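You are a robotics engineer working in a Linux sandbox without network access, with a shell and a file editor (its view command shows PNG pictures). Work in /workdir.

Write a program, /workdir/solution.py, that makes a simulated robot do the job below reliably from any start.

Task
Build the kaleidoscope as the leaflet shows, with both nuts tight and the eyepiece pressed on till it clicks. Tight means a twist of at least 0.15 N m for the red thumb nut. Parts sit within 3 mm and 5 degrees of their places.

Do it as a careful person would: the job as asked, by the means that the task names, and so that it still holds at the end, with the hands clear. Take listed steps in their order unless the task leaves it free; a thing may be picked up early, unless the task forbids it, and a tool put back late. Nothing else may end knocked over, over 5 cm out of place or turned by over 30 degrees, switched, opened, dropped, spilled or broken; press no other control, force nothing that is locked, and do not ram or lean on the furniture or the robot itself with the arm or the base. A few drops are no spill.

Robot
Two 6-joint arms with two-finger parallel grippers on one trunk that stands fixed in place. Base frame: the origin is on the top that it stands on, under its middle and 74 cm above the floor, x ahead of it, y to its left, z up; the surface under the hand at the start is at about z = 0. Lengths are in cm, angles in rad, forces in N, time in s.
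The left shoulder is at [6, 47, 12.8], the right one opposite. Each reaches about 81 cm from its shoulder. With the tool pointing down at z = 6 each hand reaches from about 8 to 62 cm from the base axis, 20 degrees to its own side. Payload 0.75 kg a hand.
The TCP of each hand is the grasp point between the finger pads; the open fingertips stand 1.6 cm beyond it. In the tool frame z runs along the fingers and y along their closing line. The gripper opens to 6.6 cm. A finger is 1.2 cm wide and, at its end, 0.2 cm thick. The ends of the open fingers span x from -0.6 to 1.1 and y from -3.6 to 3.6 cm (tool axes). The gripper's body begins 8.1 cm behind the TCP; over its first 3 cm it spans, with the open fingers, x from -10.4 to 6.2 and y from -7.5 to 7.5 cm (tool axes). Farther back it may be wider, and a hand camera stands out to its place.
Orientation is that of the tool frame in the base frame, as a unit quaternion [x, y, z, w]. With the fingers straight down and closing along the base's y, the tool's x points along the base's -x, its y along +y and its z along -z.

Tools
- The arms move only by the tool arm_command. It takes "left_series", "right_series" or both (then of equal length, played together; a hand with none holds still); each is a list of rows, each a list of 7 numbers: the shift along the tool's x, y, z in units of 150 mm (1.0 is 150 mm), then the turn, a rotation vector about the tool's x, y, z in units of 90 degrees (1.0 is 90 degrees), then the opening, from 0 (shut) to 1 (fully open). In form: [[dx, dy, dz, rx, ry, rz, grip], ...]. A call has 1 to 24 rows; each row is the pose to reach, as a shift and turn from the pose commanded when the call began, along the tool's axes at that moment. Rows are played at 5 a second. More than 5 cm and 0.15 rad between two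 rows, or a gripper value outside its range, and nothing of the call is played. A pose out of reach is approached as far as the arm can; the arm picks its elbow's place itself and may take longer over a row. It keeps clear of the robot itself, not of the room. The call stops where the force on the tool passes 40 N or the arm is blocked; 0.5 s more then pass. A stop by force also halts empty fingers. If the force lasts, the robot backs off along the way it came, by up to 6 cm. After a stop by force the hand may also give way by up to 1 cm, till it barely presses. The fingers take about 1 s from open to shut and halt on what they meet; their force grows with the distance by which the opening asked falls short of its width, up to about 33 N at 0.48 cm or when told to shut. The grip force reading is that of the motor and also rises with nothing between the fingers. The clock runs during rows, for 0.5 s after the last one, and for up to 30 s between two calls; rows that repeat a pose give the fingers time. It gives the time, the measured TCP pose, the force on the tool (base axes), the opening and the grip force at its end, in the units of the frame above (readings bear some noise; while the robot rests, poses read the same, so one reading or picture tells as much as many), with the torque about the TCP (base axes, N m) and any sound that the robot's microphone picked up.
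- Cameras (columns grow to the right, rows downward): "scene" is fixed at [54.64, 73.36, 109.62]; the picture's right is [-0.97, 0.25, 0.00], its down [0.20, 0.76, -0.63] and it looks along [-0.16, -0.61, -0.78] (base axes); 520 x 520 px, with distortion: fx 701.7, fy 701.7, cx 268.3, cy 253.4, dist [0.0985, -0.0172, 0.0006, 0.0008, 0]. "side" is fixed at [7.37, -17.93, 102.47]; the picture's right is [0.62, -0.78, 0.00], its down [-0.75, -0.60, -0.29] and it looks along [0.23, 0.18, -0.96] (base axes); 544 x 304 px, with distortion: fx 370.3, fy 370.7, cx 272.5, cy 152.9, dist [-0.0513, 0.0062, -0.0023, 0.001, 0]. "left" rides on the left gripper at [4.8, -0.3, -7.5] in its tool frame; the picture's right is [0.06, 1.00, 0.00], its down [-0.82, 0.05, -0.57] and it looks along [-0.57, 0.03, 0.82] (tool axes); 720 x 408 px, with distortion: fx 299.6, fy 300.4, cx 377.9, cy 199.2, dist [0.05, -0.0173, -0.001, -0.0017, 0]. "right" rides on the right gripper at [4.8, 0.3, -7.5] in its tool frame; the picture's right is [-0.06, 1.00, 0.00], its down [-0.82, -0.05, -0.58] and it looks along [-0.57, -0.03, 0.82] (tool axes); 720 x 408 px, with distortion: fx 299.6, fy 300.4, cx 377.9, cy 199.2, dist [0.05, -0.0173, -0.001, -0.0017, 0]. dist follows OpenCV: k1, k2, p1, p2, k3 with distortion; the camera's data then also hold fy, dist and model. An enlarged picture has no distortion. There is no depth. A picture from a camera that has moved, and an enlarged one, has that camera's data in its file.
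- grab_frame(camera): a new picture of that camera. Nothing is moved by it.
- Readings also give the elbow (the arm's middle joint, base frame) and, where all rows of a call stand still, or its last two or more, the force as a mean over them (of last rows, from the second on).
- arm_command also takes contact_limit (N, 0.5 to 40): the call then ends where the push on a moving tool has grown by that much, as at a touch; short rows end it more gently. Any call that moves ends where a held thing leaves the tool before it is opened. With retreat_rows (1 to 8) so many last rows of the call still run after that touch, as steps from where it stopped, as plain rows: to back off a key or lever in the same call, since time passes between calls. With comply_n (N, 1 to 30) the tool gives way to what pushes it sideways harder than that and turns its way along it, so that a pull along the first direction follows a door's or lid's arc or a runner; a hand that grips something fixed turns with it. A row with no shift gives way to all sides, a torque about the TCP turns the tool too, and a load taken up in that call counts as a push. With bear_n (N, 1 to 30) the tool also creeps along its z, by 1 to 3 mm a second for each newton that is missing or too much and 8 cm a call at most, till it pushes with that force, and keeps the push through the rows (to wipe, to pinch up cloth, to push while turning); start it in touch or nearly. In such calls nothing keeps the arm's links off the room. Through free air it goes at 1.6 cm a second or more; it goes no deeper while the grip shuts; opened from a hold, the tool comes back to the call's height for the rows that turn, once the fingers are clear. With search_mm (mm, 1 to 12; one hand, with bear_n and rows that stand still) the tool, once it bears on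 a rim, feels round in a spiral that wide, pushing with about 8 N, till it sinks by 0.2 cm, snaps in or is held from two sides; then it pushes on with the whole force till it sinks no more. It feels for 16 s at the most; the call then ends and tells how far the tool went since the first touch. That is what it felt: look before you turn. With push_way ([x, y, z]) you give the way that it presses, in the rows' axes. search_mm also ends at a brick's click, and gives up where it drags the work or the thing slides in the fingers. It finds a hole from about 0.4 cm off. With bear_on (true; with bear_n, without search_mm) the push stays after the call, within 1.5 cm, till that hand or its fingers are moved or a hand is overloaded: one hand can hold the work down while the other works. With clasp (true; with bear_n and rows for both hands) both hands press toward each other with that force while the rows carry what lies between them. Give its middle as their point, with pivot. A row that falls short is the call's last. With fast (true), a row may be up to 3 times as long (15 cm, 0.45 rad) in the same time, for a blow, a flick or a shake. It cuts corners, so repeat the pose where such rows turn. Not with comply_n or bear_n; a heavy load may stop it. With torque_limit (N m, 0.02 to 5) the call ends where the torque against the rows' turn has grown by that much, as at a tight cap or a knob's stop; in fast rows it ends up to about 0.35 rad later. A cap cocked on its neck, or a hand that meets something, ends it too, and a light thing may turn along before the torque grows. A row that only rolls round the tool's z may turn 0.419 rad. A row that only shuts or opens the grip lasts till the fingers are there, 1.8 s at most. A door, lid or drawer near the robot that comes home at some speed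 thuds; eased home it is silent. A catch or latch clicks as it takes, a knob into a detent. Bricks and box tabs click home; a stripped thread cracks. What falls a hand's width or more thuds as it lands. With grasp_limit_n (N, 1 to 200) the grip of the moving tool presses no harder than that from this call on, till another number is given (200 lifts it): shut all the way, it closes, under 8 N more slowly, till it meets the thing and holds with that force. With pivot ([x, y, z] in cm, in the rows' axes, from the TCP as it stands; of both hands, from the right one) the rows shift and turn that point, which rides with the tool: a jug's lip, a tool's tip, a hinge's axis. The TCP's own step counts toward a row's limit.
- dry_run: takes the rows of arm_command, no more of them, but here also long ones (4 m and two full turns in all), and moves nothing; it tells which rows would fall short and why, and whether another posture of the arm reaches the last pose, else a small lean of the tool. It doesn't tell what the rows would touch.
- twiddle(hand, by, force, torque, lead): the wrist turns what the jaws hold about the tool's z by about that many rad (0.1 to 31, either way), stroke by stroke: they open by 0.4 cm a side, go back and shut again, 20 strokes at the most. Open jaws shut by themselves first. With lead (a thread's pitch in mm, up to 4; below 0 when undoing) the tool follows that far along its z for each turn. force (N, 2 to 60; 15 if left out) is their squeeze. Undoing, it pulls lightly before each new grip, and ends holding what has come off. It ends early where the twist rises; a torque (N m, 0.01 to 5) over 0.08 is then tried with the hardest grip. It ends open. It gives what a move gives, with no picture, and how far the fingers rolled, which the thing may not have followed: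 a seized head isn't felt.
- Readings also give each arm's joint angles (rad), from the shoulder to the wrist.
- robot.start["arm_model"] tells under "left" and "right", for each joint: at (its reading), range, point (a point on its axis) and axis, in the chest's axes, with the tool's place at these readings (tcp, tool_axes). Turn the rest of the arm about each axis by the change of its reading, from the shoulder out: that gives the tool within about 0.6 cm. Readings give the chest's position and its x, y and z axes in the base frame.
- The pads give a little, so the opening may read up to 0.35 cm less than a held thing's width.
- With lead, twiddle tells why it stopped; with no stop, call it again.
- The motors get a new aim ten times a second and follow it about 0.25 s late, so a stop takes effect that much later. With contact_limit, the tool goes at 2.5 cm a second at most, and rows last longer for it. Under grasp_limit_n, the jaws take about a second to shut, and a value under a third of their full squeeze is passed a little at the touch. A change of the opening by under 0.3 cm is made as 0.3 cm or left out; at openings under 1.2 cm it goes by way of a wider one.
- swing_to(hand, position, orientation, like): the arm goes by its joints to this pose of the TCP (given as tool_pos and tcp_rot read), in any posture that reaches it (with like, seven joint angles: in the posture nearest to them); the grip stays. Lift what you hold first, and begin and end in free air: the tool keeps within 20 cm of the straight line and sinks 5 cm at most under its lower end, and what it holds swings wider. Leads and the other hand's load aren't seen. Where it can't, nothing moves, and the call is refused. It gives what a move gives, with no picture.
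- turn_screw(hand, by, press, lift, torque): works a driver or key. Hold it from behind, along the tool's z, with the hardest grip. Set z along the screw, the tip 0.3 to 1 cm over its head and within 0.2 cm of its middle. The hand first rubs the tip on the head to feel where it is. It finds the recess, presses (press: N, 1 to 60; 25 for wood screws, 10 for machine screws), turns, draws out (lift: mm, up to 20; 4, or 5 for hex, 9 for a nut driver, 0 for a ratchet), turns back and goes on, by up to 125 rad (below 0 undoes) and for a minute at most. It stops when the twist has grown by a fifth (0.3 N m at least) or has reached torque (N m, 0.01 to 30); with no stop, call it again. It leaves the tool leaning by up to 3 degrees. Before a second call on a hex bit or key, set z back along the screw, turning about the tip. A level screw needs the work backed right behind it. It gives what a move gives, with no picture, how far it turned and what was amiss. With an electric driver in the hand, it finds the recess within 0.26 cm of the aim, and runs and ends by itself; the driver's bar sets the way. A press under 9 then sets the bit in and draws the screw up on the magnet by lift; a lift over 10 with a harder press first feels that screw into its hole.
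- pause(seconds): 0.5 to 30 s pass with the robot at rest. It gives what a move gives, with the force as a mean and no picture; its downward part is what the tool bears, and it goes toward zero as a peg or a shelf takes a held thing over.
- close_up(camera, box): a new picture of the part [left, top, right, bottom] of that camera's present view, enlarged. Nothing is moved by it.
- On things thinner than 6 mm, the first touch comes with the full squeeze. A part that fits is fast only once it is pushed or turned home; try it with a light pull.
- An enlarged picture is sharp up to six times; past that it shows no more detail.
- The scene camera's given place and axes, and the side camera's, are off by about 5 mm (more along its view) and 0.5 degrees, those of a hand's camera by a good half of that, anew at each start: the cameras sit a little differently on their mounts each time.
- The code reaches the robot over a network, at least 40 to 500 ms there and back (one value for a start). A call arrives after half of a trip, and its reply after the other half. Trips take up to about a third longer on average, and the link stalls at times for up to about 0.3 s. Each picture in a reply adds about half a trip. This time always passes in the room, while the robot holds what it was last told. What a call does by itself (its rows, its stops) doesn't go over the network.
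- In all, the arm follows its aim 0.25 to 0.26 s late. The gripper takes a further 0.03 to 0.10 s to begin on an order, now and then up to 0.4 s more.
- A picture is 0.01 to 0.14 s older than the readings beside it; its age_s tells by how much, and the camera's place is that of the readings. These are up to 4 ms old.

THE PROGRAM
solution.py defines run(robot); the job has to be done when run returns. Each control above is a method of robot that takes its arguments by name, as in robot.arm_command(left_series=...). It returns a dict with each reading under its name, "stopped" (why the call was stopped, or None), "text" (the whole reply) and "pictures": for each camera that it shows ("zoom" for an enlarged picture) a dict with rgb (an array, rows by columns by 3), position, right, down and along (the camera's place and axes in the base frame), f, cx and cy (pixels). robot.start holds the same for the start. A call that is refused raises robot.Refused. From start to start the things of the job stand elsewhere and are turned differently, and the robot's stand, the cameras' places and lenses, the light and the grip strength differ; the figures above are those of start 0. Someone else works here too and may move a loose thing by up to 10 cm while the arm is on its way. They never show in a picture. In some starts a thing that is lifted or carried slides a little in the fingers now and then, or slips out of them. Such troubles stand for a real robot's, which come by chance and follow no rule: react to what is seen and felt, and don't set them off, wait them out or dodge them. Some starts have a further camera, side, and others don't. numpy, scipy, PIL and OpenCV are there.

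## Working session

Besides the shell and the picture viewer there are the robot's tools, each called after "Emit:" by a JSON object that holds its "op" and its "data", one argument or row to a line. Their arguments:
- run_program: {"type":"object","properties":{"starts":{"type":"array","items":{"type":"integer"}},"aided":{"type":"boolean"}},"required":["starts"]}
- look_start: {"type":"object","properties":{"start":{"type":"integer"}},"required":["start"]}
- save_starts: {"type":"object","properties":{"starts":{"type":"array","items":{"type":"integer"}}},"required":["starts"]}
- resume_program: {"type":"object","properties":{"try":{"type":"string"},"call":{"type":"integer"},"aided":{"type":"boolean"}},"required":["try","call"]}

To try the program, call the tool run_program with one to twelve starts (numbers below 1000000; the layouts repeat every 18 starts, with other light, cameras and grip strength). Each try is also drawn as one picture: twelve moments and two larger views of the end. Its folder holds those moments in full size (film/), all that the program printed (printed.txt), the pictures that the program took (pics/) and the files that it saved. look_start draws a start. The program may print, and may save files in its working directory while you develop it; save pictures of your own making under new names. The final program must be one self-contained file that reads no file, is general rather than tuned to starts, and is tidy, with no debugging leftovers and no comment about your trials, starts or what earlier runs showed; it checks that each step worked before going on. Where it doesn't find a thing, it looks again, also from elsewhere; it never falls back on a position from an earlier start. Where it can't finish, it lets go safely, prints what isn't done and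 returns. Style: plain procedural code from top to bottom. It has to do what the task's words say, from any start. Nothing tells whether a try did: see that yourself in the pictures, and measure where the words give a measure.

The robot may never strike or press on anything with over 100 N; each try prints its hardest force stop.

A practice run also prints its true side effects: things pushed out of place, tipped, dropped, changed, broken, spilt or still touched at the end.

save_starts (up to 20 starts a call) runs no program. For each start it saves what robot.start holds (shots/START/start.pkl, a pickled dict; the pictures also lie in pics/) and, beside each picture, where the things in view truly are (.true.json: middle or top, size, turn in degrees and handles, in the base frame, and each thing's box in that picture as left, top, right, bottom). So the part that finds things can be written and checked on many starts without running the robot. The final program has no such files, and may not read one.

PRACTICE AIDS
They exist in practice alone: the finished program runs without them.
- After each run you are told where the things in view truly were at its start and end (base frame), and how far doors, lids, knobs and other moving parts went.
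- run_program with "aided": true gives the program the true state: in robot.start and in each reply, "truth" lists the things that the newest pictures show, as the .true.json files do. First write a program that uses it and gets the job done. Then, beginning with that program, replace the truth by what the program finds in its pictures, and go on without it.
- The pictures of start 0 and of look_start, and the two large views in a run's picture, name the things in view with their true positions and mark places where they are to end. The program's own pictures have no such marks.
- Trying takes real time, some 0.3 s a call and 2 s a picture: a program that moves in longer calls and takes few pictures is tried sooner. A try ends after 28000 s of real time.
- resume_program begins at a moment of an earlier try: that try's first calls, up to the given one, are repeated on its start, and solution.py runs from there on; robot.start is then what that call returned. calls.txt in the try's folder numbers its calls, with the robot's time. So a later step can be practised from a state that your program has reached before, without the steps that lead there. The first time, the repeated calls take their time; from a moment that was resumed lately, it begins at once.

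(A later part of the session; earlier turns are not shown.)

```bash
cd /workdir; cat src/50_look.py src/60_plan.py src/62_survey.py
```

```text
# ---------------------------------------------------------------- pictures

def camera_pose(picture):
    u, _, vt = np.linalg.svd(np.stack([picture["right"], picture["down"], picture["along"]], 1))
    return frame(u @ vt, picture["position"])


def view_of(job, camera, picture):
    if camera in HANDS:
        set_reading(job, camera, camera_pose(picture) @ inv(job.arms[camera].read_mount))
    blockers = [body for arm in job.arms.values() for body in arm_bodies(arm, arm.joints, arm.gap)] + [TRUNK]
    return make_view(picture, camera, job.mounts[camera], blockers)


def full_view(job, camera):
    return view_of(job, camera, job.robot.grab_frame(camera=camera)["pictures"][camera])


def raw_pixels(job, camera, points):
    """Where points lie in a camera's own, distorted picture."""
    lens = job.robot.start["pictures"][camera]
    in_camera = apply(inv(job.poses[camera] @ job.mounts[camera]), points)
    rays = np.clip(in_camera[:, :2] / np.maximum(in_camera[:, 2:], 0.1), -1.3, 1.3)
    k1, k2 = lens.get("dist", (0, 0))[:2]
    square = (rays ** 2).sum(1, keepdims=True)
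    return rays * (1 + k1 * square + k2 * square ** 2) * lens["f"] + [lens["cx"], lens["cy"]]


def close_view(job, camera, points, margin=1.0):
    """An enlarged picture that holds these points, with a margin (cm) round them."""
    limit = np.array(job.robot.start["pictures"][camera]["rgb"].shape[1::-1])
    pixels = np.clip(raw_pixels(job, camera, (np.asarray(points)[:, None] + box_corners([-margin] * 3, [margin] * 3)).reshape(-1, 3)), 0, limit)
    half = limit * np.clip((np.ptp(pixels, axis=0) / limit).max(), 1 / 6, 1) / 2
    middle = np.clip((pixels.min(0) + pixels.max(0)) / 2, half, limit - half)
    box = np.concatenate([middle - half, middle + half]).round().astype(int).tolist()
    return view_of(job, camera, job.robot.close_up(camera=camera, box=box)["pictures"]["zoom"])


def looking_pose(job, hand, target, heading, elevation, distance, roll=0.0):
    """The tool pose from which the hand's camera has the target in the middle of its picture."""
    along = turn_z(heading) @ [np.cos(elevation), 0, -np.sin(elevation)]
    right = turn_z(heading) @ [0, 1, 0]
    R = np.stack([right, np.cross(along, right), along], 1) @ turn_z(roll)
    return frame(R, target - along * distance) @ inv(job.mounts[hand])


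# ---------------------------------------------------------------- calibration

def fit_mount(job, hand):
    """Finds where the hand's camera truly sits, from the edges of its own fingers."""
    view = full_view(job, hand)
    view.holder, view.mount, view.blockers = "camera", np.eye(4), []
    poses, shapes = {"camera": job.mounts[hand], hand: np.eye(4)}, {hand: hand_shape(job.arms[hand].gap)}
    ties = [tie("camera", hand, job.mounts[hand], 0.35, [0.2, 0.2, 0.4])]
    poses["camera"] = shifted(poses["camera"], -best_shift(view, hand, poses, shapes, 0.8)[0])
    fit = adjust(poses, shapes, [(view, hand)], ties)
    if match(fit, hand)[0] > 0.5:
        job.mounts[hand] = fit.poses["camera"]
    return match(fit, hand)[0]


def calibration_slopes(job, hand, q):
    """How a sighting of the foot changes with both arms' errors and with the foot's pose."""
    arm, slopes, first = job.arms[hand], np.zeros((6, 42)), 18 * HANDS.index(hand)
    back = inv(true_pose(arm, q))
    slopes[:, first:first + 18] = np.hstack([joint_slopes(arm, q), np.eye(6), adjoint(back @ frame(None, arm.shoulder))])
    slopes[:, 36:] = -adjoint(back @ job.poses["foot"])
    return slopes


def calibrate(job, records):
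    """Fits the arms' errors and the foot's pose to sightings of it; gives the normal matrix and the misfits."""
    prior = np.array(2 * ([3 * DEG] * 6 + [0.25 * DEG] * 3 + [0.08] * 3 + [0.3 * DEG] * 3 + [0.3, 0.3, 0.2])
                     + [0.01 * DEG] * 2 + [1, 10, 10, 0.01]) ** -2.0
    misfits = np.zeros(len(records))
    for _ in range(5):
        foot = job.poses["foot"]
        normal = np.diag(prior)
        right = -prior * np.concatenate([job.arms[hand].errors for hand in HANDS] + [pose_error(inv(levelled(foot, BOARD_TOP)) @ foot)])
        for k, (hand, q, hand_in_foot, weight) in enumerate(records):
            slopes = calibration_slopes(job, hand, q)
            error = pose_error(inv(true_pose(job.arms[hand], q)) @ foot @ hand_in_foot)
            misfits[k] = np.sqrt(error @ weight @ error)
            normal += slopes.T @ weight @ slopes
            right += slopes.T @ weight @ error
        step = np.linalg.solve(normal, right)
        job.arms["left"].errors += step[:18]
        job.arms["right"].errors += step[18:36]
        job.poses["foot"] = foot @ small_pose(step[36:])
    for hand, arm in job.arms.items():
        job.poses[hand] = true_pose(arm, arm.joints)
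    return normal, misfits



# ---------------------------------------------------------------- keeping clear of things

LIFT = 3.5
BACK = frame(None, [0, 0, -4.0])


def points_of(job, name):
    return apply(job.poses[name], job.shapes[name].cloud)


def ground_at(job, points, margin=0.0):
    on_board = (np.abs(apply(inv(job.poses["board"]), points)[..., :2]) < np.array([25, 30]) + margin).all(-1)
    return np.maximum(np.where(on_board, BOARD_TOP, 0.0), job.lowest)


def obstacles(job, hand, name=None, pose=None):
    """Points on all that this hand has to keep clear of, with the part called name at the given pose."""
    poses = {**job.poses, name: pose}
    arm, neighbour = job.arms[hand], job.arms[other(hand)]
    bodies = [(job.shapes[n], poses[n]) for n in poses if n in job.shapes and (n != arm.load or n == name)]
    bodies += arm_bodies(neighbour, neighbour.joints, neighbour.gap) + arm_bodies(arm, arm.joints, arm.gap)[3:] + [TRUNK]
    return cKDTree(np.vstack([apply(T, shape.cloud) for shape, T in bodies] + [job.clutter]))


def clearances(job, tree, shape, T, enough):
    """How far each solid of a body is from the obstacles and the ground, up to enough."""
    rooms, back = [], inv(T)
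    for solid in shape.solids:
        middle, room = apply(T, solid.middle), enough
        if middle[2] - solid.radius - enough < max(BOARD_TOP, job.lowest):
            corners = apply(T, solid.corners)
            room = min(room, (corners[:, 2] - ground_at(job, corners, 0.4)).min())
        near = tree.query_ball_point(middle, solid.radius + enough, return_sorted=False)
        if near:
            room = min(room, (apply(back, tree.data[near]) @ solid.planes[:, :3].T + solid.planes[:, 3]).max(1).min())
        rooms.append(room)
    return np.array(rooms)


def room_at(job, hand, tree, q, enough):
    arm = job.arms[hand]
    T = true_pose(arm, q)
    room = clearances(job, tree, hand_shape(round(max(arm.gap, arm.opening), 1)), T, enough).min()
    return min(room, clearances(job, tree, job.shapes[arm.load], T @ arm.load_pose, enough).min()) if arm.load else room


def raised(arm, T, height):
    q = readings_for(arm, shifted(T, UP * height))
    return q + max(0.25 - q[2], 0) * np.array([0, -0.5, 1, 0, -0.5, 0])


def travel(job, hand, goal, margin=1.6):
    """Goes to a pose by the lowest free way. Tells whether it got there with all that it held."""
    arm = job.arms[hand]
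    regain_command(job, hand)
    tree, first, last = obstacles(job, hand), arm.joints, readings_for(arm, goal)
    rises = sorted(product((0, 3, 7, 12, 18), (0, 3, 7, 12, 18), (0, 0.25, 0.6)), key=lambda r: r[0] + 0.8 * r[1] + 30 * r[2])
    for wanted, (rise, descent, arch) in product((margin, margin / 2.5), rises):
        a, b = raised(arm, job.poses[hand], rise), raised(arm, goal, descent)
        if rise * (np.abs(a - first).max() > 1.2) or descent * (np.abs(b - last).max() > 1.2):
            continue
        top = (a + b) / 2 - [0, arch, 0, 0, 0, 0]
        across = joint_line(a, top) + joint_line(top, b) if arch else joint_line(a, b)
        up = joint_line(first, a) + [a] if rise else []
        down = [b] + joint_line(b, last) if descent else []
        legs = ((across[::-1] + [a], wanted), (up, room_at(job, hand, tree, first, wanted) - 0.3),
                (down, room_at(job, hand, tree, last, wanted) - 0.3))
        if all(room_at(job, hand, tree, q, wanted) >= needed for leg, needed in legs for q in leg):
            return not follow(job, hand, up + across + down)["stopped"]
    return False


# ---------------------------------------------------------------- choosing grips

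def grips(name, awkward):
    """How a part can be held: the tool's pose in its frame, the width gripped, the spare openings and the least room allowed.

    The awkward grips, by the very top or from end to end, are for a part that lies in a tight place.
    """
    spec, result = PARTS[name], []
    leans = range(-45, 46, 15) if "wheel" in name or name == "arm" else range(-150, 151, 15)
    for side, lean in product((0, 180) if name == "arm" else (0,), leans):
        R = tool_turn(side * DEG, lean * DEG)
        T = frame(R, UP * spec.holds[abs(lean) > 90] - R @ PAD)
        result.append(SimpleNamespace(pose=T, width=spec.width, spares=(1.7, 0.8), least=0.15, cost=abs(lean) / 60))
        if awkward and lean % 90 == 0:
            back = 0.6 if "nut" in name and lean == 0 else 0.25
            result.append(SimpleNamespace(pose=T @ frame(None, -UP * back), width=spec.width, spares=(0.8, 0.35), least=-0.2, cost=4))
    if awkward and name in ("spacer", "mirror", "axle nut", "post nut"):
        for sign in (-1, 1):
            R = np.array([[0, 0, 1], [sign, 0, 0], [0, sign, 0]])
            result.append(SimpleNamespace(pose=frame(R, UP * 0.9 - R @ PAD), width=1.85, spares=(1.7, 0.8), least=0.15, cost=2))
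    return result


def crowding(job, tree, grip, opening, stations):
    """The cost of what is near the hand at these poses; the fingers may come nearer than the rest of it."""
    shape = hand_shape(opening)
    fingers = np.isin(np.arange(len(shape.solids)), (0, 2))
    rooms = np.full(len(fingers), 1.5)
    for T in stations:
        rooms = np.minimum(rooms, clearances(job, tree, shape, T, 1.5))
        if (rooms < np.where(fingers, grip.least, 0.25)).any():
            return np.inf
    return np.where(fingers, 0.25 * np.maximum(1 / (rooms + 0.15 - grip.least) - 1.6, 0), 1 / rooms.clip(0.2) - 1 / 1.5).sum()


def ways_to_hold(job, name, pose, rise, choice):
    """For each hand and grip that can hold a part at this pose: the best spin about the part's axis, opening and cost."""
    ways = {}
    for hand, arm in job.arms.items():
        tree = obstacles(job, hand, name, pose)
        for k, grip in enumerate(choice):
            options = []
            for spin in [0.0] if name == "arm" else np.arange(24) * 15 * DEG:
                T = pose @ frame(turn_z(spin)) @ grip.pose
                if T[2, 2] < 0.05 and abs(T[2, 1]) < 0.6 and apply(T, [[6.2, 0, -7], [-9.4, 0, -10]])[:, 2].min() > 0.5:
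                    stations = [T, T @ BACK, shifted(T, UP * rise)]
                    postures = [joints_for(arm, S) for S in stations]
                    if np.ptp(postures, axis=0).max() < 1:
                        cost = max(strain(arm, q) for q in postures) + 2 * abs(T[2, 1])
                        stations += [shifted(T, UP * rise * share) for share in (0.25, 0.6)]
                        options += [(cost + 0.7 * n, spin, spare, stations) for n, spare in enumerate(grip.spares)]
            best = np.inf
            for cost, spin, spare, stations in sorted(options, key=lambda option: option[0]):
                if cost < best - 0.2:
                    opening = min(round(grip.width + spare, 1), FULL_GAP)
                    cost += crowding(job, tree, grip, opening, stations)
                    if cost < best:
                        best, ways[hand, k] = cost, SimpleNamespace(cost=cost, spin=spin, opening=opening, grip=grip)
    return ways


def best_move(picks, stops):
    """The cheapest way to take a part in one grip from where it is to one of the stops."""
    moves = [SimpleNamespace(cost=pick.cost + pick.grip.cost + stop.ways[key].cost + stop.to_go, hand=key[0], place=stop.place,
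                             grip=frame(turn_z(pick.spin)) @ pick.grip.pose, spin=stop.ways[key].spin - pick.spin,
                             width=pick.grip.width, opening=pick.opening, release=stop.ways[key].opening)
             for stop in stops for key, pick in picks.items() if key in stop.ways]
    return min(moves, key=lambda move: move.cost, default=None)


def free_spots(job, name, count):
    """Level places for a part, clear of all else and handy for both arms."""
    grid = np.array(list(product(np.arange(10, 50, 2.0), np.arange(-30, 31, 2.0), [0.0])))
    radius = np.linalg.norm(job.shapes[name].cloud[:, :2], axis=1).max()
    radius = max(radius, job.shapes[name].cloud[:, 2].max() / 2) + 1.5
    grid[:, 2] = ground_at(job, grid, radius)
    grid = grid[grid[:, 2] == ground_at(job, grid, -radius)]
    things = np.vstack([points_of(job, n) for n in job.poses if n in job.shapes and n != name] + [job.clutter, apply(TRUNK[1], TRUNK[0].cloud)])
    room = cKDTree(things[things[:, 2] < 14, :2]).query(grid[:, :2])[0] - radius
    farthest = np.max([np.linalg.norm((grid - arm.shoulder)[:, :2], axis=1) for arm in job.arms.values()], axis=0)
    merit = np.where(room > 0, np.minimum(room, 6) - 0.4 * np.maximum(farthest - 54, 0), -np.inf)
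    spots = []
    while len(spots) < count and merit.max() > -np.inf:
        spots.append(grid[merit.argmax()])
        merit[np.linalg.norm(grid - spots[-1], axis=1) < 10] = -np.inf
    return spots


def lying_poses(job, name, spot):
    cloud = job.shapes[name].cloud
    middle = spot + UP * np.linalg.norm(cloud[:, :2], axis=1).max()
    return [frame(turn_z(heading) @ turn_y(np.pi / 2), middle) @ frame(None, -UP * cloud[:, 2].max() / 2)
            for heading in np.arange(8) * np.pi / 4]


def seat_of(job, name):
    return job.poses[PARTS[name].host] @ PARTS[name].seat


def plan_move(job, name, awkward=False):
    """The next move of a part: to its seat if one grip does that, else to a place from where it can be taken further."""
    spec, choice = PARTS[name], grips(name, awkward)
    picks = ways_to_hold(job, name, job.poses[name], LIFT, choice)
    puts = ways_to_hold(job, name, shifted(seat_of(job, name), UP * spec.short), spec.entry + 1.5, choice)
    stops = [SimpleNamespace(place=None, ways=puts, to_go=0.0)]
    move = best_move(picks, stops)
    if picks and puts and (not move or move.cost > 6):
        spots = free_spots(job, name, 5)
        rounds = [[frame(turn_z(k * np.pi / 2), spot) for spot in spots for k in range(4 if name == "arm" else 1)]]
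        if "wheel" not in name and name != "arm":
            rounds += [lying_poses(job, name, spot) for spot in spots[:3]]
        for places in rounds:
            for place in places:
                ways = ways_to_hold(job, name, place, LIFT, choice)
                onward = best_move(ways, stops)
                if onward:
                    stops.append(SimpleNamespace(place=place, ways=ways, to_go=onward.cost + 1))
            move = best_move(picks, stops)
            if move and move.cost < 10:
                break
    return move if move or awkward else plan_move(job, name, True)


# ---------------------------------------------------------------- looking round

def viewpoints(job, hand, targets, margin):
    """Free postures from which the hand's camera looks at one of the targets."""
    arm, tree, rng, found = job.arms[hand], obstacles(job, hand), job.rng, []
    for _ in range(2500):
        T = looking_pose(job, hand, rng.choice(targets), rng.uniform(-np.pi, np.pi), rng.uniform(20, 80) * DEG,
                         rng.uniform(24, 34), rng.normal(0, 0.25))
        q = joints_for(arm, T)
        if T[2, 3] > 18 and abs(q[5]) < 2.6 and strain(arm, q) < 1.6 and room_at(job, hand, tree, q, margin) >= margin:
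            found.append(q)
            if len(found) == 70:
                break
    return found


def calibrate_arms(job):
    """Each hand looks at the foot from the postures that tell most about its joints' errors."""
    records, noise = [], np.diag([0.12 * DEG] * 3 + [0.04] * 3) ** 2
    for hand, arm in job.arms.items():
        choice, first = viewpoints(job, hand, [apply(job.poses["foot"], UP * 4)], 5), len(records)
        for _ in range(min(9, len(choice))):
            spread = np.linalg.inv(calibrate(job, records)[0])
            gains = [np.linalg.slogdet(noise + slopes @ spread @ slopes.T)[1] - 0.5 * np.abs(q - arm.joints).max()
                     for q in choice for slopes in [calibration_slopes(job, hand, q)]]
            if not travel(job, hand, true_pose(arm, choice.pop(int(np.argmax(gains)))), 4):
                continue
            radius = 3.5 if len(records) - first < 2 else 1.2
            view, poses = close_view(job, hand, points_of(job, "foot")[::20], 0.75 * radius), dict(job.poses)
            poses["foot"] = shifted(poses["foot"], best_shift(view, "foot", poses, job.shapes, radius)[0])
            ties = [tie("foot", "base", poses["foot"], 3, 2)]
            fit = adjust(adjust(poses, job.shapes, [(view, "foot")], ties, 0.7).poses, job.shapes, [(view, "foot")], ties, 0.15)
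            if match(fit, "foot")[0] > SURE:
                hand_in_foot = inv(fit.poses["foot"]) @ job.poses[hand]
                carry = adjoint(inv(hand_in_foot))
                records.append((hand, arm.joints, hand_in_foot, np.linalg.inv(2 * carry @ fit.covariance @ carry.T + noise)))
            if len(records) - first == 5:
                break
        calibrate(job, records)
        stand_by(job, hand)
    return calibrate(job, records)[1]


def still_view(job, camera):
    """A whole picture, placed in the base frame, that stays of use after the hand has moved on."""
    view = full_view(job, camera)
    view.holder, view.mount = "base", job.poses[camera] @ view.mount
    return view


def sighting_gain(job, hand, q, cells):
    """What a picture from this posture would tell about the place of a thing in each cell."""
    arm = job.arms[hand]
    camera = true_pose(arm, q) @ job.mounts[hand]
    x, y, z = apply(inv(camera), cells).T
    bodies = arm_bodies(arm, q, FULL_GAP)[:1] + [(job.shapes[name], job.poses[name]) for name in ("leaflet", "foot")]
    seen = (np.abs(x) < z) & (np.abs(y) < 0.58 * z) & ~hidden(cells, camera[:3, 3], bodies)
    rays = unit(cells - camera[:3, 3])
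    return (np.eye(3) - rays[:, :, None] * rays[:, None]) * (seen * (30 / np.maximum(z, 20)) ** 2)[:, None, None]


def look_round(job, around, radius, count):
    """Pictures of all within radius of a point: from the fixed cameras, and from count postures of the free hands."""
    cells = np.array(list(product(np.arange(6, 64, 4.0), np.arange(-62, 52, 4.0), [2.0])))
    reach = np.array([np.linalg.norm((cells - arm.shoulder)[:, :2], axis=1) for arm in job.arms.values()]).min(0)
    cells = cells[(reach > 12) & (reach < 70) & (np.linalg.norm((cells - around)[:, :2], axis=1) < radius)]
    hands = [hand for hand in HANDS if not job.arms[hand].load]
    options = []
    for hand in hands:
        job.arms[hand].opening = FULL_GAP
        stand_by(job, hand)
        options += [(hand, q, sighting_gain(job, hand, q, cells)) for q in (viewpoints(job, hand, cells, 3) if len(cells) else [])]
    views = [still_view(job, camera) for camera in job.mounts]
    known, chosen = 0.15 * np.eye(3) + sum(sighting_gain(job, hand, job.arms[hand].joints, cells) for hand in HANDS), []
    for _ in range(min(count, len(options))):
        chosen.append(options.pop(int(np.argmax([np.linalg.slogdet(known + gain)[1].sum() for _, _, gain in options]))))
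        known = known + chosen[-1][2]
    for hand in hands:
        arm, postures = job.arms[hand], [q for h, q, _ in chosen if h == hand]
        while postures:
            postures.sort(key=lambda q: -len(joint_line(arm.joints, q)))
            if travel(job, hand, true_pose(arm, postures.pop()), 2.5):
                views.append(still_view(job, hand))
        stand_by(job, hand)
    return views
```

```bash
cd /workdir; cat src/70_work.py src/80_run.py exp/h3.py exp/stub.py exp/e12.py tools/x.sh tools/dev.py
```

```text
# ---------------------------------------------------------------- close looks

def carry_mounted(job):
    for name, seat in job.seats.items():
        job.poses[name] = job.poses[PARTS[name].host] @ seat


def tie_for(job, hand, name):
    """What is known of a body's pose: it is held, seated, the foot, or lies where it was last seen."""
    arm, T = job.arms[hand], job.poses[name]
    if name == arm.load:
        return tie(name, hand, arm.load_pose, [2, 6, 3], [0.3, 0.12, 0.3], inv(arm.load_pose) @ frame(None, PAD))
    if name == "foot":
        return tie(name, "base", levelled(T, BOARD_TOP), [0.25, 0.25, 2], [0.5, 0.5, 0.12])
    if name in job.seats:
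        play = (2.5, [0.15, 0.15, 0.4]) if name == job.doubted else PARTS[name].play
        return tie(name, PARTS[name].host, job.seats[name], *play)
    middle = frame(T[:3, :3].T, UP * job.shapes[name].cloud[:, 2].max() / 2)
    return tie(name, "base", T, [1, 1, 8], [0.8, 0.8, 0.12], middle)


def in_view(job, camera, point):
    x, y, z = apply(inv(job.poses[camera] @ job.mounts[camera]), point)
    return abs(x) < z and abs(y) < 0.6 * z


def sight(job, hand, names):
    """Fits these bodies to new pictures from both hands, as seen from this hand. Gives how well each of them matches."""
    arm, watcher = job.arms[hand], other(hand)
    for name in list(names):
        while name in job.seats and PARTS[name].host not in names:
            name = PARTS[name].host
            names = [name] + names
    points = np.vstack([points_of(job, name)[::9] for name in names])
    cameras = [hand] + [watcher] * bool("foot" in names and in_view(job, watcher, points.mean(0)))
    views = [close_view(job, camera, points) for camera in cameras]
    ties = [tie_for(job, hand, name) for name in names] + [tie(watcher, "base", job.poses[watcher], 0.2, 0.1)]
    poses = dict(job.poses)
    if names[0] != arm.load:
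        shift = best_shift(views[-1], names[0], poses, job.shapes, 1.5)[0]
        along = (poses[cameras[-1]] @ views[-1].mount)[:3, 3] - poses[names[0]][:3, 3]
        shift -= along * shift[2] / max(along[2], 0.4 * size(along))
        for name in [names[0]] + list(job.seats) * (names[0] == "foot"):
            poses[name] = shifted(poses[name], shift)
    fit = adjust(poses, job.shapes, [(view, name) for view in views for name in names], ties, 0.3)
    matches = {name: match(fit, name)[0] for name in names}
    for name in names:
        if matches[name] > SURE and name == arm.load:
            arm.load_pose = inv(job.poses[hand]) @ fit.poses[name]
        elif matches[name] > SURE and name in job.seats:
            job.seats[name] = inv(fit.poses[PARTS[name].host]) @ fit.poses[name]
        if matches[name] > SURE:
            job.poses[name] = fit.poses[name]
    carry_mounted(job)
    return matches


def stand_by(job, hand):
    """Takes a hand aside, to where its camera watches the foot."""
    heading = -80 * DEG if hand == "left" else 80 * DEG
    goal = looking_pose(job, hand, job.poses["foot"][:3, 3] + UP * 7, heading, 33 * DEG, 44)
    if size(goal[:3, 3] - job.poses[hand][:3, 3]) > 4 and not job.arms[hand].load:
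        job.arms[hand].opening = FULL_GAP
        travel(job, hand, goal)


def lose(job, name):
    job.last_seen[name] = job.poses.pop(name)[:3, 3]
    job.seats.pop(name, None)
    for arm in job.arms.values():
        if arm.load == name:
            arm.load = None


# ---------------------------------------------------------------- handling parts

def grips_it(job, hand):
    arm = job.arms[hand]
    return abs(arm.gap - arm.load_width + 0.12) < 0.4


def let_go(job, hand, opening):
    arm = job.arms[hand]
    arm.load, arm.opening = None, opening
    follow(job, hand, [arm.joints])
    glide(job, hand, job.poses[hand] @ BACK)


def pick_up(job, name, move):
    """Takes a part and lifts it. If it isn't where it was seen, it is noted as moved or lost."""
    hand, arm = move.hand, job.arms[move.hand]
    arm.opening, arm.load_width, planned = move.opening, move.width, job.poses[name] @ move.grip
    if not travel(job, hand, planned @ BACK):
        return False
    if sight(job, hand, [name])[name] <= SURE:
        lose(job, name)
        return False
    goal = job.poses[name] @ move.grip
    if size(goal[:3, 3] - planned[:3, 3]) > 0.8:
        return False
    if not glide(job, hand, goal)["stopped"] and settle(job, hand, goal, 0.12):
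        set_opening(job, hand, 0)
    if grips_it(job, hand):
        arm.load, arm.load_pose = name, inv(job.poses[hand]) @ job.poses[name]
        glide(job, hand, shifted(job.poses[hand], UP * LIFT), 1.0)
        if grips_it(job, hand):
            return True
    else:
        let_go(job, hand, move.opening)
    lose(job, name)
    return False


def put_down(job, hand, name, place, opening):
    """Sets the held part down at a place on the table or the board."""
    arm = job.arms[hand]
    if travel(job, hand, shifted(place @ inv(arm.load_pose), UP * 2.5)) and grips_it(job, hand):
        sight(job, hand, [name])
        glide(job, hand, shifted(place @ inv(arm.load_pose), UP * 0.3))
        glide(job, hand, shifted(place @ inv(arm.load_pose), UP * -0.15), 0.8)
        job.poses[name] = shifted(job.poses[name], UP * (place[2, 3] - job.poses[name][2, 3]))
        let_go(job, hand, opening)


def height_over_seat(job, name):
    return (inv(seat_of(job, name)) @ job.poses[name])[2, 3]


def lower_in(job, hand, name, goal):
    """Lowers the held part in short steps; where it catches on a rim, the hand feels for the way in."""
    spec, arm = PARTS[name], job.arms[hand]
    for height in list(np.arange(spec.entry - 0.6, spec.short + 0.1, -1.4)) + [spec.short - 0.2]:
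        stopped = glide(job, hand, goal(height), 0.8)["stopped"]
        if not grips_it(job, hand):
            return False
        if stopped or height_over_seat(job, name) > height + 0.42:
            play(job, hand, [np.zeros(6)], bear_n=8, search_mm=4, push_way=(arm.command[:3, :3].T @ -UP).tolist())
            break
    return grips_it(job, hand) and height_over_seat(job, name) < spec.short + 0.3


def insert(job, hand, name, spin):
    """Brings the held part over its seat and lowers it in."""
    spec, arm = PARTS[name], job.arms[hand]

    def goal(height):
        return seat_of(job, name) @ frame(turn_z(spin), UP * height) @ inv(arm.load_pose)

    for _ in range(4):
        planned = goal(spec.entry + 1.7)
        if strain(arm, joints_for(arm, planned)) == np.inf or not travel(job, hand, planned) or not grips_it(job, hand):
            return False
        matches = sight(job, hand, [spec.host, name])
        if matches["foot"] <= SURE and not find_foot_again(job):
            return False
        if min(matches.values()) <= SURE or size(goal(spec.entry + 1.7)[:3, 3] - planned[:3, 3]) > 1.2:
            continue
        glide(job, hand, goal(spec.entry + 0.35))
        settle(job, hand, goal(spec.entry + 0.35), point=arm.load_pose[:3, 3])
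        if lower_in(job, hand, name, goal):
            return True
        if not grips_it(job, hand):
            return False
        glide(job, hand, shifted(job.poses[hand], UP * (spec.entry + 1.7 - height_over_seat(job, name))), 0.8)
    return False


def is_seated(job, hand, name, height):
    """Looks whether a part stands straight in its seat, about this height over it."""
    job.doubted = name
    matches = sight(job, hand, [name])
    job.doubted = None
    off = inv(PARTS[name].seat) @ job.seats[name]
    return matches[name] > SURE and size(off[:2, 3]) < 0.25 and abs(off[2, 3] - height) < 0.25 and lean_of(off) < 4 * DEG


def screw_down(job, name):
    """Turns a nut that stands on its thread, stroke by stroke, till the twist shows that it is tight."""
    def goal(hand, height=0.0):
        arm, nut = job.arms[hand], apply(seat_of(job, name), UP * (height_over_seat(job, name) + height + 0.35 + TIP))
        q = readings_for(arm, frame(tool_turn(0), nut) @ small_pose(arm.errors[6:12]))
        return true_pose(arm, np.append(q[:5], -2.8))

    hand = min(HANDS, key=lambda h: size(job.poses[name][:3, 3] - job.arms[h].shoulder))
    arm = job.arms[hand]
    stand_by(job, other(hand))
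    arm.opening, arm.load_width = 3.6, PARTS[name].width
    if not travel(job, hand, goal(hand, 3)):
        return False
    for stroke in range(14):
        if min(sight(job, hand, [name]).values()) <= SURE:
            break
        glide(job, hand, goal(hand))
        settle(job, hand, goal(hand))
        set_opening(job, hand, 0)
        if not grips_it(job, hand):
            break
        if height_over_seat(job, name) > 0.5:
            follow(job, hand, [arm.joints], push=-UP * 4)
        reply = roll(job, hand, 2.8 - arm.joints[5], torque_limit=0.25)
        if reply["stopped"]:
            let_go(job, hand, 3.4)
            return is_seated(job, hand, name, 0.0)
        set_opening(job, hand, 3.3)
        roll(job, hand, -2.8 - arm.joints[5])
    let_go(job, hand, 3.4)
    return False


# ---------------------------------------------------------------- the job

def new_job(robot):
    start = robot.start
    job = SimpleNamespace(robot=robot, arms={hand: new_arm(start, hand) for hand in HANDS}, shapes=all_shapes(),
                          poses={"base": np.eye(4)}, mounts={}, seats={}, last_seen={}, doubted=None,
                          clutter=np.zeros((0, 3)), lowest=13.0, rng=np.random.default_rng(0))
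    for camera, picture in start["pictures"].items():
        job.mounts[camera] = job.arms[camera].read_mount if camera in HANDS else np.eye(4)
        job.poses[camera] = camera_pose(picture)
    take_readings(job, start)
    return job


def clear_the_view(job):
    for hand, arm in job.arms.items():
        regain_command(job, hand)
        side = np.sign(arm.shoulder[1])
        follow(job, hand, joint_line(arm.joints, readings_for(arm, frame(tool_turn(-side), [27, 40 * side, 27]))))
        fit_mount(job, hand)


def mount_part(job, name):
    """Takes a part from wherever it is to its seat. Tells whether it is seen there."""
    spec = PARTS[name]
    for _ in range(12):
        if name not in job.poses and not search_for(job, name):
            return False
        move = plan_move(job, name)
        if move is None:
            lose(job, name)
            continue
        hand = move.hand
        stand_by(job, other(hand))
        if not pick_up(job, name, move):
            continue
        if move.place is not None:
            put_down(job, hand, name, move.place @ frame(turn_z(move.spin)), move.release)
        elif insert(job, hand, name, move.spin):
            height = height_over_seat(job, name)
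            job.seats[name] = spec.seat @ frame(turn_z(move.spin), UP * min(height, spec.short))
            let_go(job, hand, move.release)
            carry_mounted(job)
            if is_seated(job, hand, name, spec.short if "nut" in name else 0.0):
                return True
            lose(job, name)
        if job.arms[hand].load:
            set_aside(job, hand, name)
    return False


# ======== dev harness
import pickle, time, os
np.set_printoptions(precision=2,suppress=True,linewidth=200)
TRUE={'spacer':'black spacer','mirror':'round mirror','blue wheel':'blue glass wheel','orange wheel':'orange glass wheel','arm':'wooden arm','tube':'brass tube','prism':'mirror prism','axle nut':'red thumb nut','post nut':'red thumb nut','eyepiece':'black eyepiece'}
DEV=SimpleNamespace(t=0,n=0,job=None,fits=0,verbose=True,truth=None,depth=0,save=True)
class Count:
    def __init__(s,r): s.r=r; s.start=r.start; s.Refused=r.Refused; DEV.truth=r.start.get('truth')
    def __getattr__(s,k):
        f=getattr(s.r,k)
        def g(**kw):
            DEV.n+=1; r=f(**kw); DEV.last=r; DEV.t=r.get('t',DEV.t)
            if r.get('truth'): DEV.truth=r['truth']
            ex=[l for l in r['text'].split('\n') if l and not l.startswith(('left','right','chest','t:','truth'))] if k not in('grab_frame','close_up') else []
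            if ex: say('   !',k,ex)
            return r
        return g
def say(*a): print('%4.0f #%d'%(DEV.t,DEV.n),' '*DEV.depth,*a,flush=True)
def pack(v):
    d=dict(v.__dict__); d['image']=cv2.imencode('.jpg',np.clip(v.image+.5,0,255).astype(np.uint8),[cv2.IMWRITE_JPEG_QUALITY,95,cv2.IMWRITE_JPEG_SAMPLING_FACTOR,cv2.IMWRITE_JPEG_SAMPLING_FACTOR_444])[1]
    return {k:x for k,x in d.items() if k in('image','f','centre','width','height','holder','mount','blockers','camera')}
def store(tag,**d):
    DEV.fits+=1
    if DEV.save: pickle.dump(d,open('d%03d_%s.pkl'%(DEV.fits,tag.replace(' ','_')),'wb'))
    return DEV.fits
def truth_now(job,name):
    for c in ('scene','side'):
        if c in job.mounts and DEV.truth:
            r=job.robot.grab_frame(camera=c); L=[t for t in r.get('truth',[]) if t['name']==TRUE.get(name,'kaleidoscope '+name)]
            if L:
                t=min(L,key=lambda t:size(np.array(t['centre'])-job.poses[name][:3,3]) if name in job.poses else 0); return t['centre'],t['yaw'],t['tilt'],t['foot_top_z']
def brief(x):
    if isinstance(x,dict) and 'text' in x: return 'stop' if x['stopped'] else 'ok'
    if isinstance(x,dict): return {k:round(float(v),2) for k,v in x.items()}
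    if isinstance(x,SimpleNamespace) and hasattr(x,'grip'): return '%s lean %.0f cost %.1f open %.1f place %s'%(x.hand,np.arccos(np.clip(-x.grip[2,2],-1,1))/DEG,x.cost,x.opening,None if x.place is None else (x.place[:3,3],round(lean_of(x.place)/DEG)))
    if isinstance(x,list) and len(x)>6: return len(x)
    if isinstance(x,np.ndarray) and x.shape==(4,4): return x[:3,3]
    if isinstance(x,list) and x and not isinstance(x[0],str): return len(x)
    return x if not callable(x) else ''
def trace(*names,only_false=False):
    for n in names:
        def w(f,n=n):
            def g(job,*a,**k):
                DEV.depth+=1; t=time.process_time()
                try: r=f(job,*a,**k)
                finally: DEV.depth-=1
                if not only_false or not r: say(n,*[brief(x) for x in a],'->',brief(r),'cpu %.1f'%(time.process_time()-t))
                return r
            return g
        if n in globals(): globals()[n]=w(globals()[n])
def state(job,h):
    r=DEV.last; return 'F %s T %s gap %s'%(r.get(h+'_contact_force'),r.get(h+'_ft_torque'),r.get(h+'_finger_gap'))
_adjust=adjust
def adjust(poses,shapes,sightings,ties,slack=.25):
    fit=_adjust(poses,shapes,sightings,ties,slack); DEV.fit=(poses,sightings,ties,fit); return fit
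_sight=sight
def sight(job,hand,names,*a,**k):
    before=dict(job.poses); m=_sight(job,hand,names,*a,**k); poses,si,ties,fit=DEV.fit; V=list({id(v):v for v,_ in si}.values())
    n=store('sight_'+names[-1],views=[pack(v) for v in V],before=before,start=poses,after=fit.poses,names=list(m),ties=ties,matches=m)
    o=[]
    for x in m:
        e=pose_error(inv(before[x])@fit.poses[x]); o.append('%s %.2f/%.0f mm%s deg%s'%(x,m[x],match(fit,x)[1],((fit.poses[x][:3,3]-before[x][:3,3])*10).round(1),(e[:3]/DEG).round(1)))
    say(' sight d%d'%n,hand,' | '.join(o)); return m
_glide=glide
def glide(job,hand,goal,stride=1.5,**k):
    r=_glide(job,hand,goal,stride,**k)
    if stride==.8: L=job.arms[hand].load; say('  glide err mm',((job.poses[hand][:3,3]-goal[:3,3])*10).round(1),'over seat %.2f'%height_over_seat(job,L) if L else '',state(job,hand))
    return r
_settle=settle
def settle(job,hand,goal,*a,**k):
    n=DEV.n; r=_settle(job,hand,goal,*a,**k); say('  settle',r,DEV.n-n,((job.poses[hand][:3,3]-goal[:3,3])*10).round(1)); return r
_roll=roll
def roll(job,hand,angle,*a,**k):
    t=DEV.t; q=job.arms[hand].joints[5]; p=job.poses[hand][:3,3]; r=_roll(job,hand,angle,*a,**k)
    if angle>0: say('  roll %.2f went %.2f in %.1fs'%(angle,job.arms[hand].joints[5]-q,DEV.t-t),((job.poses[hand][:3,3]-p)*10).round(1),state(job,hand))
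    return r
_seated=is_seated
def is_seated(job,hand,name,height):
    r=_seated(job,hand,name,height); off=inv(PARTS[name].seat)@job.seats[name]; say('is_seated',name,r,off[:3,3],'lean %.1f yaw %.1f'%(lean_of(off)/DEG,heading_of(off[:3,0])/DEG),'truth',truth_now(job,name),'foot',truth_now(job,'foot')); return r
_look=look_round
def look_round(job,*a):
    V=_look(job,*a); say('look_round d%d'%store('round',views=[pack(v) for v in V],poses=dict(job.poses),truth=job.robot.start.get('truth'),now=DEV.truth),len(V)); return V
trace('mount_part','plan_move','pick_up','put_down','insert','screw_down','calibrate_arms','search_for','set_aside','press_on','find_foot_again','lose','fit_mount')
trace('travel',only_false=True)
def variant():
    for k in range(99):
        try: os.mkdir('/tmp/var/%d'%k); print('VARIANT',k); return k
        except FileExistsError: pass

SURE=0.45
def likeness(c,s): return np.ones(c.shape[:-1])
def search_for(job,name): return False
def find_foot_again(job): return False
def set_aside(job,hand,name): raise RuntimeError('set aside')
def begin(robot,parts=True):
    job=new_job(Count(robot)); th=robot.start['truth']; g=lambda n:[t for t in th if t['name']==n]
    clear_the_view(job); V=[still_view(job,c) for c in job.mounts]; store('first',views=[pack(v) for v in V],cameras=list(job.mounts),truth=th)
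    th=th+[t for t in DEV.truth if not any(u['name']==t['name'] and size(np.subtract(u['centre'],t['centre']))<1 for u in th)]
    b=g('kaleidoscope board')[0]; job.poses['board']=job.poses['leaflet']=frame(turn_z((b['yaw']+90)*DEG),[*b['centre'][:2],0]); f=g('kaleidoscope foot')[0]; F=job.poses['foot']=frame(turn_z(f['yaw']*DEG),[*f['centre'][:2],1])
    calibrate_arms(job); look_round(job,np.array([30,-5,0]),70,8); job.lowest=0; bias=job.poses['foot']@inv(F); say('bias',pose_error(inv(F)@job.poses['foot']))
    for n,tn in TRUE.items():
        if parts and len(g(tn))>(n=='post nut'):
            t=g(tn)[n=='post nut']; H=job.shapes[n].cloud[:,2].max()
            job.poses[n]=bias@frame(turn_z((t['yaw']+90*(n=='prism'))*DEG)@turn_y(t['tilt']*DEG),t['centre'])@frame(None,[0,0,-H/2])
    return job

def run(robot):
    job=begin(robot)
    mount_part(job,'arm') and mount_part(job,'post nut') and screw_down(job,'post nut')
    say('arm',truth_now(job,'arm'),job.seats['arm'][:3,3],heading_of(job.seats['arm'][:3,0])/DEG)
    mount_part(job,'tube')
    for name in ('prism','eyepiece'):
        m=plan_move(job,name); h=m.hand; stand_by(job,other(h)); arm=job.arms[h]
        if not pick_up(job,name,m): break
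        ok=insert(job,h,name,m.spin); say(truth_now(job,name),truth_now(job,'tube'))
        job.seats[name]=inv(job.poses['tube'])@job.poses[name]
        if name=='eyepiece':
            P=job.poses[h]
            for f in (6,12,18,24,30,0):
                follow(job,h,[readings_for(arm,P)],push=-UP*f); say('push',f,((job.poses[h][:3,3]-P[:3,3])*10).round(1),state(job,h),truth_now(job,name))
        let_go(job,h,m.release); is_seated(job,h,name,0)
    for h in HANDS: stand_by(job,h)
    sight(job,'left',['eyepiece','prism'])
#!/bin/bash
cd /workdir; cat src/*.py "$@" > solution.py; python3 -m py_compile solution.py && echo built $(wc -l < solution.py)
import sys,pickle,glob,json,time
sys.path.insert(0,'/workdir/tools')
from mont import mont
def load(g,*names):
    for n in names:
        for f in sorted(glob.glob(f'/workdir/src/{n}*.py')): exec(compile(open(f).read(),f,'exec'),g)
    import numpy as np, cv2
    np.set_printoptions(precision=3,suppress=True,linewidth=170)
    def cam_of(p):
        R=np.stack([p['right'],p['down'],p['along']],1); u,_,vt=np.linalg.svd(R)
        return g['frame'](u@vt,p['position'])
    def draw(view,poses,shapes,names=None,fit=None,gamma=0.8,up=1):
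        im=(255*(np.clip(view.image,0,255)/255)**gamma).astype(np.uint8)
        if up>1: im=cv2.resize(im,None,fx=up,fy=up,interpolation=cv2.INTER_CUBIC)
        for n in names or []:
            s=g['edge_samples'](view,n,poses,shapes,5)
            for p in s.pixels: cv2.circle(im,tuple(int(x) for x in np.round(((p+.5)*up-.5)*16)),10,(0,255,255),-1,cv2.LINE_AA,4)
        if fit:
            for s in fit.groups:
                if s.view is view:
                    px=g['project'](view,g['apply'](g['inv'](fit.poses[view.holder]@view.mount)@fit.poses[s.name],s.points))
                    for p,w in zip(px,s.support): cv2.circle(im,tuple(int(x) for x in np.round(((p+.5)*up-.5)*16)),12,(0,255,0) if w>.5 else (255,0,255),-1,cv2.LINE_AA,4)
        return im
    g.update(cam_of=cam_of,draw=draw)
```

Emit:
{"op": "run_program", "data": {
  "starts": [6],
  "aided": true
}}

```text
start 6: the program ran to its end; ended at 674 s after 364 calls; force stops 0; side effects: none; picture: runs/016_start6/film.png
truly, at the start (base frame, cm): kaleidoscope foot middle [29.7, -4.0, 6.8], turned -90.0 degrees; round mirror middle [35.6, 24.7, 2.0], turned -42.0 degrees; black spacer middle [18.4, 16.4, 1.9], turned 170.0 degrees; blue glass wheel middle [32.2, 15.0, 2.0], turned -90.0 degrees; orange glass wheel middle [21.1, -25.9, 2.0], turned 162.0 degrees; wooden arm middle [40.7, -17.0, 1.7], turned -90.0 degrees; brass tube middle [45.7, -33.5, 6.4], turned 77.0 degrees; mirror prism middle [41.2, 4.0, 6.9], turned -90.0 degrees; red thumb nut middle [32.3, -29.0, 1.9], turned 2.0 degrees; red thumb nut middle [32.7, -17.3, 1.9], turned -54.0 degrees; black eyepiece middle [47.2, 22.6, 2.2], turned -145.0 degrees; kaleidoscope board middle [41.2, -4.0, 1.6],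 turned -90.0 degrees; kaleidoscope leaflet middle [55.9, -4.0, 14.3], turned -90.0 degrees; blue glass block middle [30.8, 32.7, 1.1], turned -100.0 degrees; blue glass block middle [22.5, 32.8, 1.1], turned 75.0 degrees; white glass block middle [39.8, 33.3, 1.1], turned -105.0 degrees
truly, at the end (base frame, cm): kaleidoscope foot middle [29.6, -4.4, 6.8], turned -92.0 degrees; round mirror middle [35.6, 24.7, 2.0], turned -42.0 degrees; black spacer middle [18.4, 16.4, 1.9], turned 170.0 degrees; blue glass wheel middle [32.2, 15.0, 2.0], turned -90.0 degrees; orange glass wheel middle [21.1, -25.9, 2.0], turned 162.0 degrees; wooden arm middle [29.5, -7.6, 10.9], turned -92.0 degrees; brass tube middle [29.7, -4.6, 13.8], turned 103.0 degrees; mirror prism middle [29.7, -4.6, 14.6], turned -76.0 degrees; red thumb nut middle [32.3, -29.0, 1.9], turned 2.0 degrees; red thumb nut middle [29.3, -11.2, 12.5], turned -123.0 degrees; black eyepiece middle [29.7, -4.6, 20.4], turned -156.0 degrees; blue glass block middle [22.5, 32.8, 1.1], turned 75.0 degrees; blue glass block middle [30.8, 32.7, 1.1], turned -100.0 degrees; white glass block middle [39.8, 33.3, 1.1], turned -105.0 degrees; green glass block middle [22.2, 44.3, 1.1], turned -15.0 degrees; blue glass block middle [30.6, 43.5, 1.1], turned -30.0 degrees
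0.9 -15.8] over seat 2.20 F [-3.9, 4.6, -2.3] T [-0.09, 0.0, 0.12] gap 4.19
 630 #334    sight d31 left foot 0.85/88 mm[0.4 0.2 0.1] deg[ 0.1  0.  -0. ] | arm 0.75/41 mm[0.3 0.3 0.1] deg[0.1 0.1 0. ] | tube 0.76/43 mm[0.5 0.3 0.2] deg[-0.1  0.1  0. ] | eyepiece 0.87/37 mm[-0.9  0.2  0.5] deg[-0.4  0.8  0. ]
 633 #336     settle True 1 [ 0.3 -0.4 -1.1]
 634 #337     glide err mm [-0.1 -0.3  0.5] over seat 1.55 F [4.4, -4.6, 1.5] T [0.1, 0.02, -0.11] gap 4.19
 636 #338     glide err mm [ 0.8  0.  10.6] over seat 0.88 F [-3.3, 2.6, 5.7] T [-0.07, 0.03, 0.1] gap 4.19
 653 #339      ! arm_command ['the left tool went since the first touch: [0.34, -0.33, 0.04]']
 655 #340     glide err mm [  7.    1.8 -24. ] over seat 1.38 F [-6.0, 5.2, -2.1] T [-0.04, -0.12, 0.08] gap 4.19
 655 #340  insert left eyepiece 1.5707963267948966 -> False cpu 2.1
 655 #342  ([30.6, -4.7, 21.0], -156.0, 1, [19.8, 22.2]) ([29.9, -4.6, 14.0], 103.0, 5, [8.4, 19.6])
 657 #344  push 6 [-3.7 -1.7 -4.8] F [-3.7, 2.4, 18.1] T [0.01, 0.16, 0.06] gap 4.19 ([30.2, -4.8, 20.5], -156.0, 1, [19.3, 21.7])
 658 #345     ! arm_command ['heard: snap']
 658 #346  push 12 [-5.3 -1.3 -6. ] F [-4.0, 3.1, 22.4] T [0.01, 0.4, 0.04] gap 4.22 ([30.0, -4.8, 20.4], -156.0, 2, [19.2, 21.7])
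 660 #348  push 18 [-6.4 -0.5 -7.7] F [-5.9, 4.2, 23.1] T [-0.09, 0.33, 0.09] gap 4.19 ([29.9, -4.7, 20.4], -157.0, 2, [19.2, 21.6])
 661 #350  push 24 [-7.3  0.  -9. ] F [-8.7, 4.8, 23.9] T [-0.29, 0.27, 0.13] gap 4.19 ([29.8, -4.6, 20.4], -157.0, 1, [19.2, 21.6])
 663 #352  push 30 [ -8.5   0.7 -10.2] F [-8.0, 2.0, 25.9] T [-0.25, 0.22, 0.11] gap 4.19 ([29.7, -4.6, 20.4], -157.0, 0, [19.2, 21.5])
 664 #354  push 0 [-6.6 -0.1 -9.5] F [-6.7, 3.6, -0.9] T [0.39, 0.45, -0.18] gap 4.19 ([29.9, -4.7, 20.4], -156.0, 2, [19.2, 21.7])
 667 #358   sight d32 left foot 0.83/97 mm[-0.8 -0.1  0.4] deg[-0.3  0.1 -0.1] | arm 0.77/63 mm[-0.4 -0.   0.4] deg[ 0.2  0.1 -0.2] | tube 0.78/48 mm[-0.1  0.2  0.2] deg[ 0.2 -0.2 -0.3] | eyepiece 0.82/38 mm[-3.2 -0.1  4.2] deg[ 2.8 -0.6 -0.6]
 667 #360  is_seated eyepiece False [-0.02 -0.02  0.83] lean 0.5 yaw 85.8 truth ([29.7, -4.6, 20.4], -156.0, 0, [19.2, 21.5]) foot ([29.6, -4.4, 6.8], -92.0, 0, [1.0, 12.5])
 673 #364   sight d33 left foot 0.86/189 mm[ 2.3 -0.1  1.1] deg[0.3 0.1 0.2] | arm 0.73/73 mm[ 2.1 -0.1  1.1] deg[0.2 0.1 0. ] | tube 0.79/53 mm[ 1.8 -0.4  1.5] deg[-0.3  0.1 -0.1] | eyepiece 0.80/43 mm[ 1.3 -0.2  1.2] deg[ 0.2  0.2 -0.1] | prism 0.15/73 mm[ 0.5 -0.6  3.3] deg[ 0.3 -0.2 -0.4]
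```

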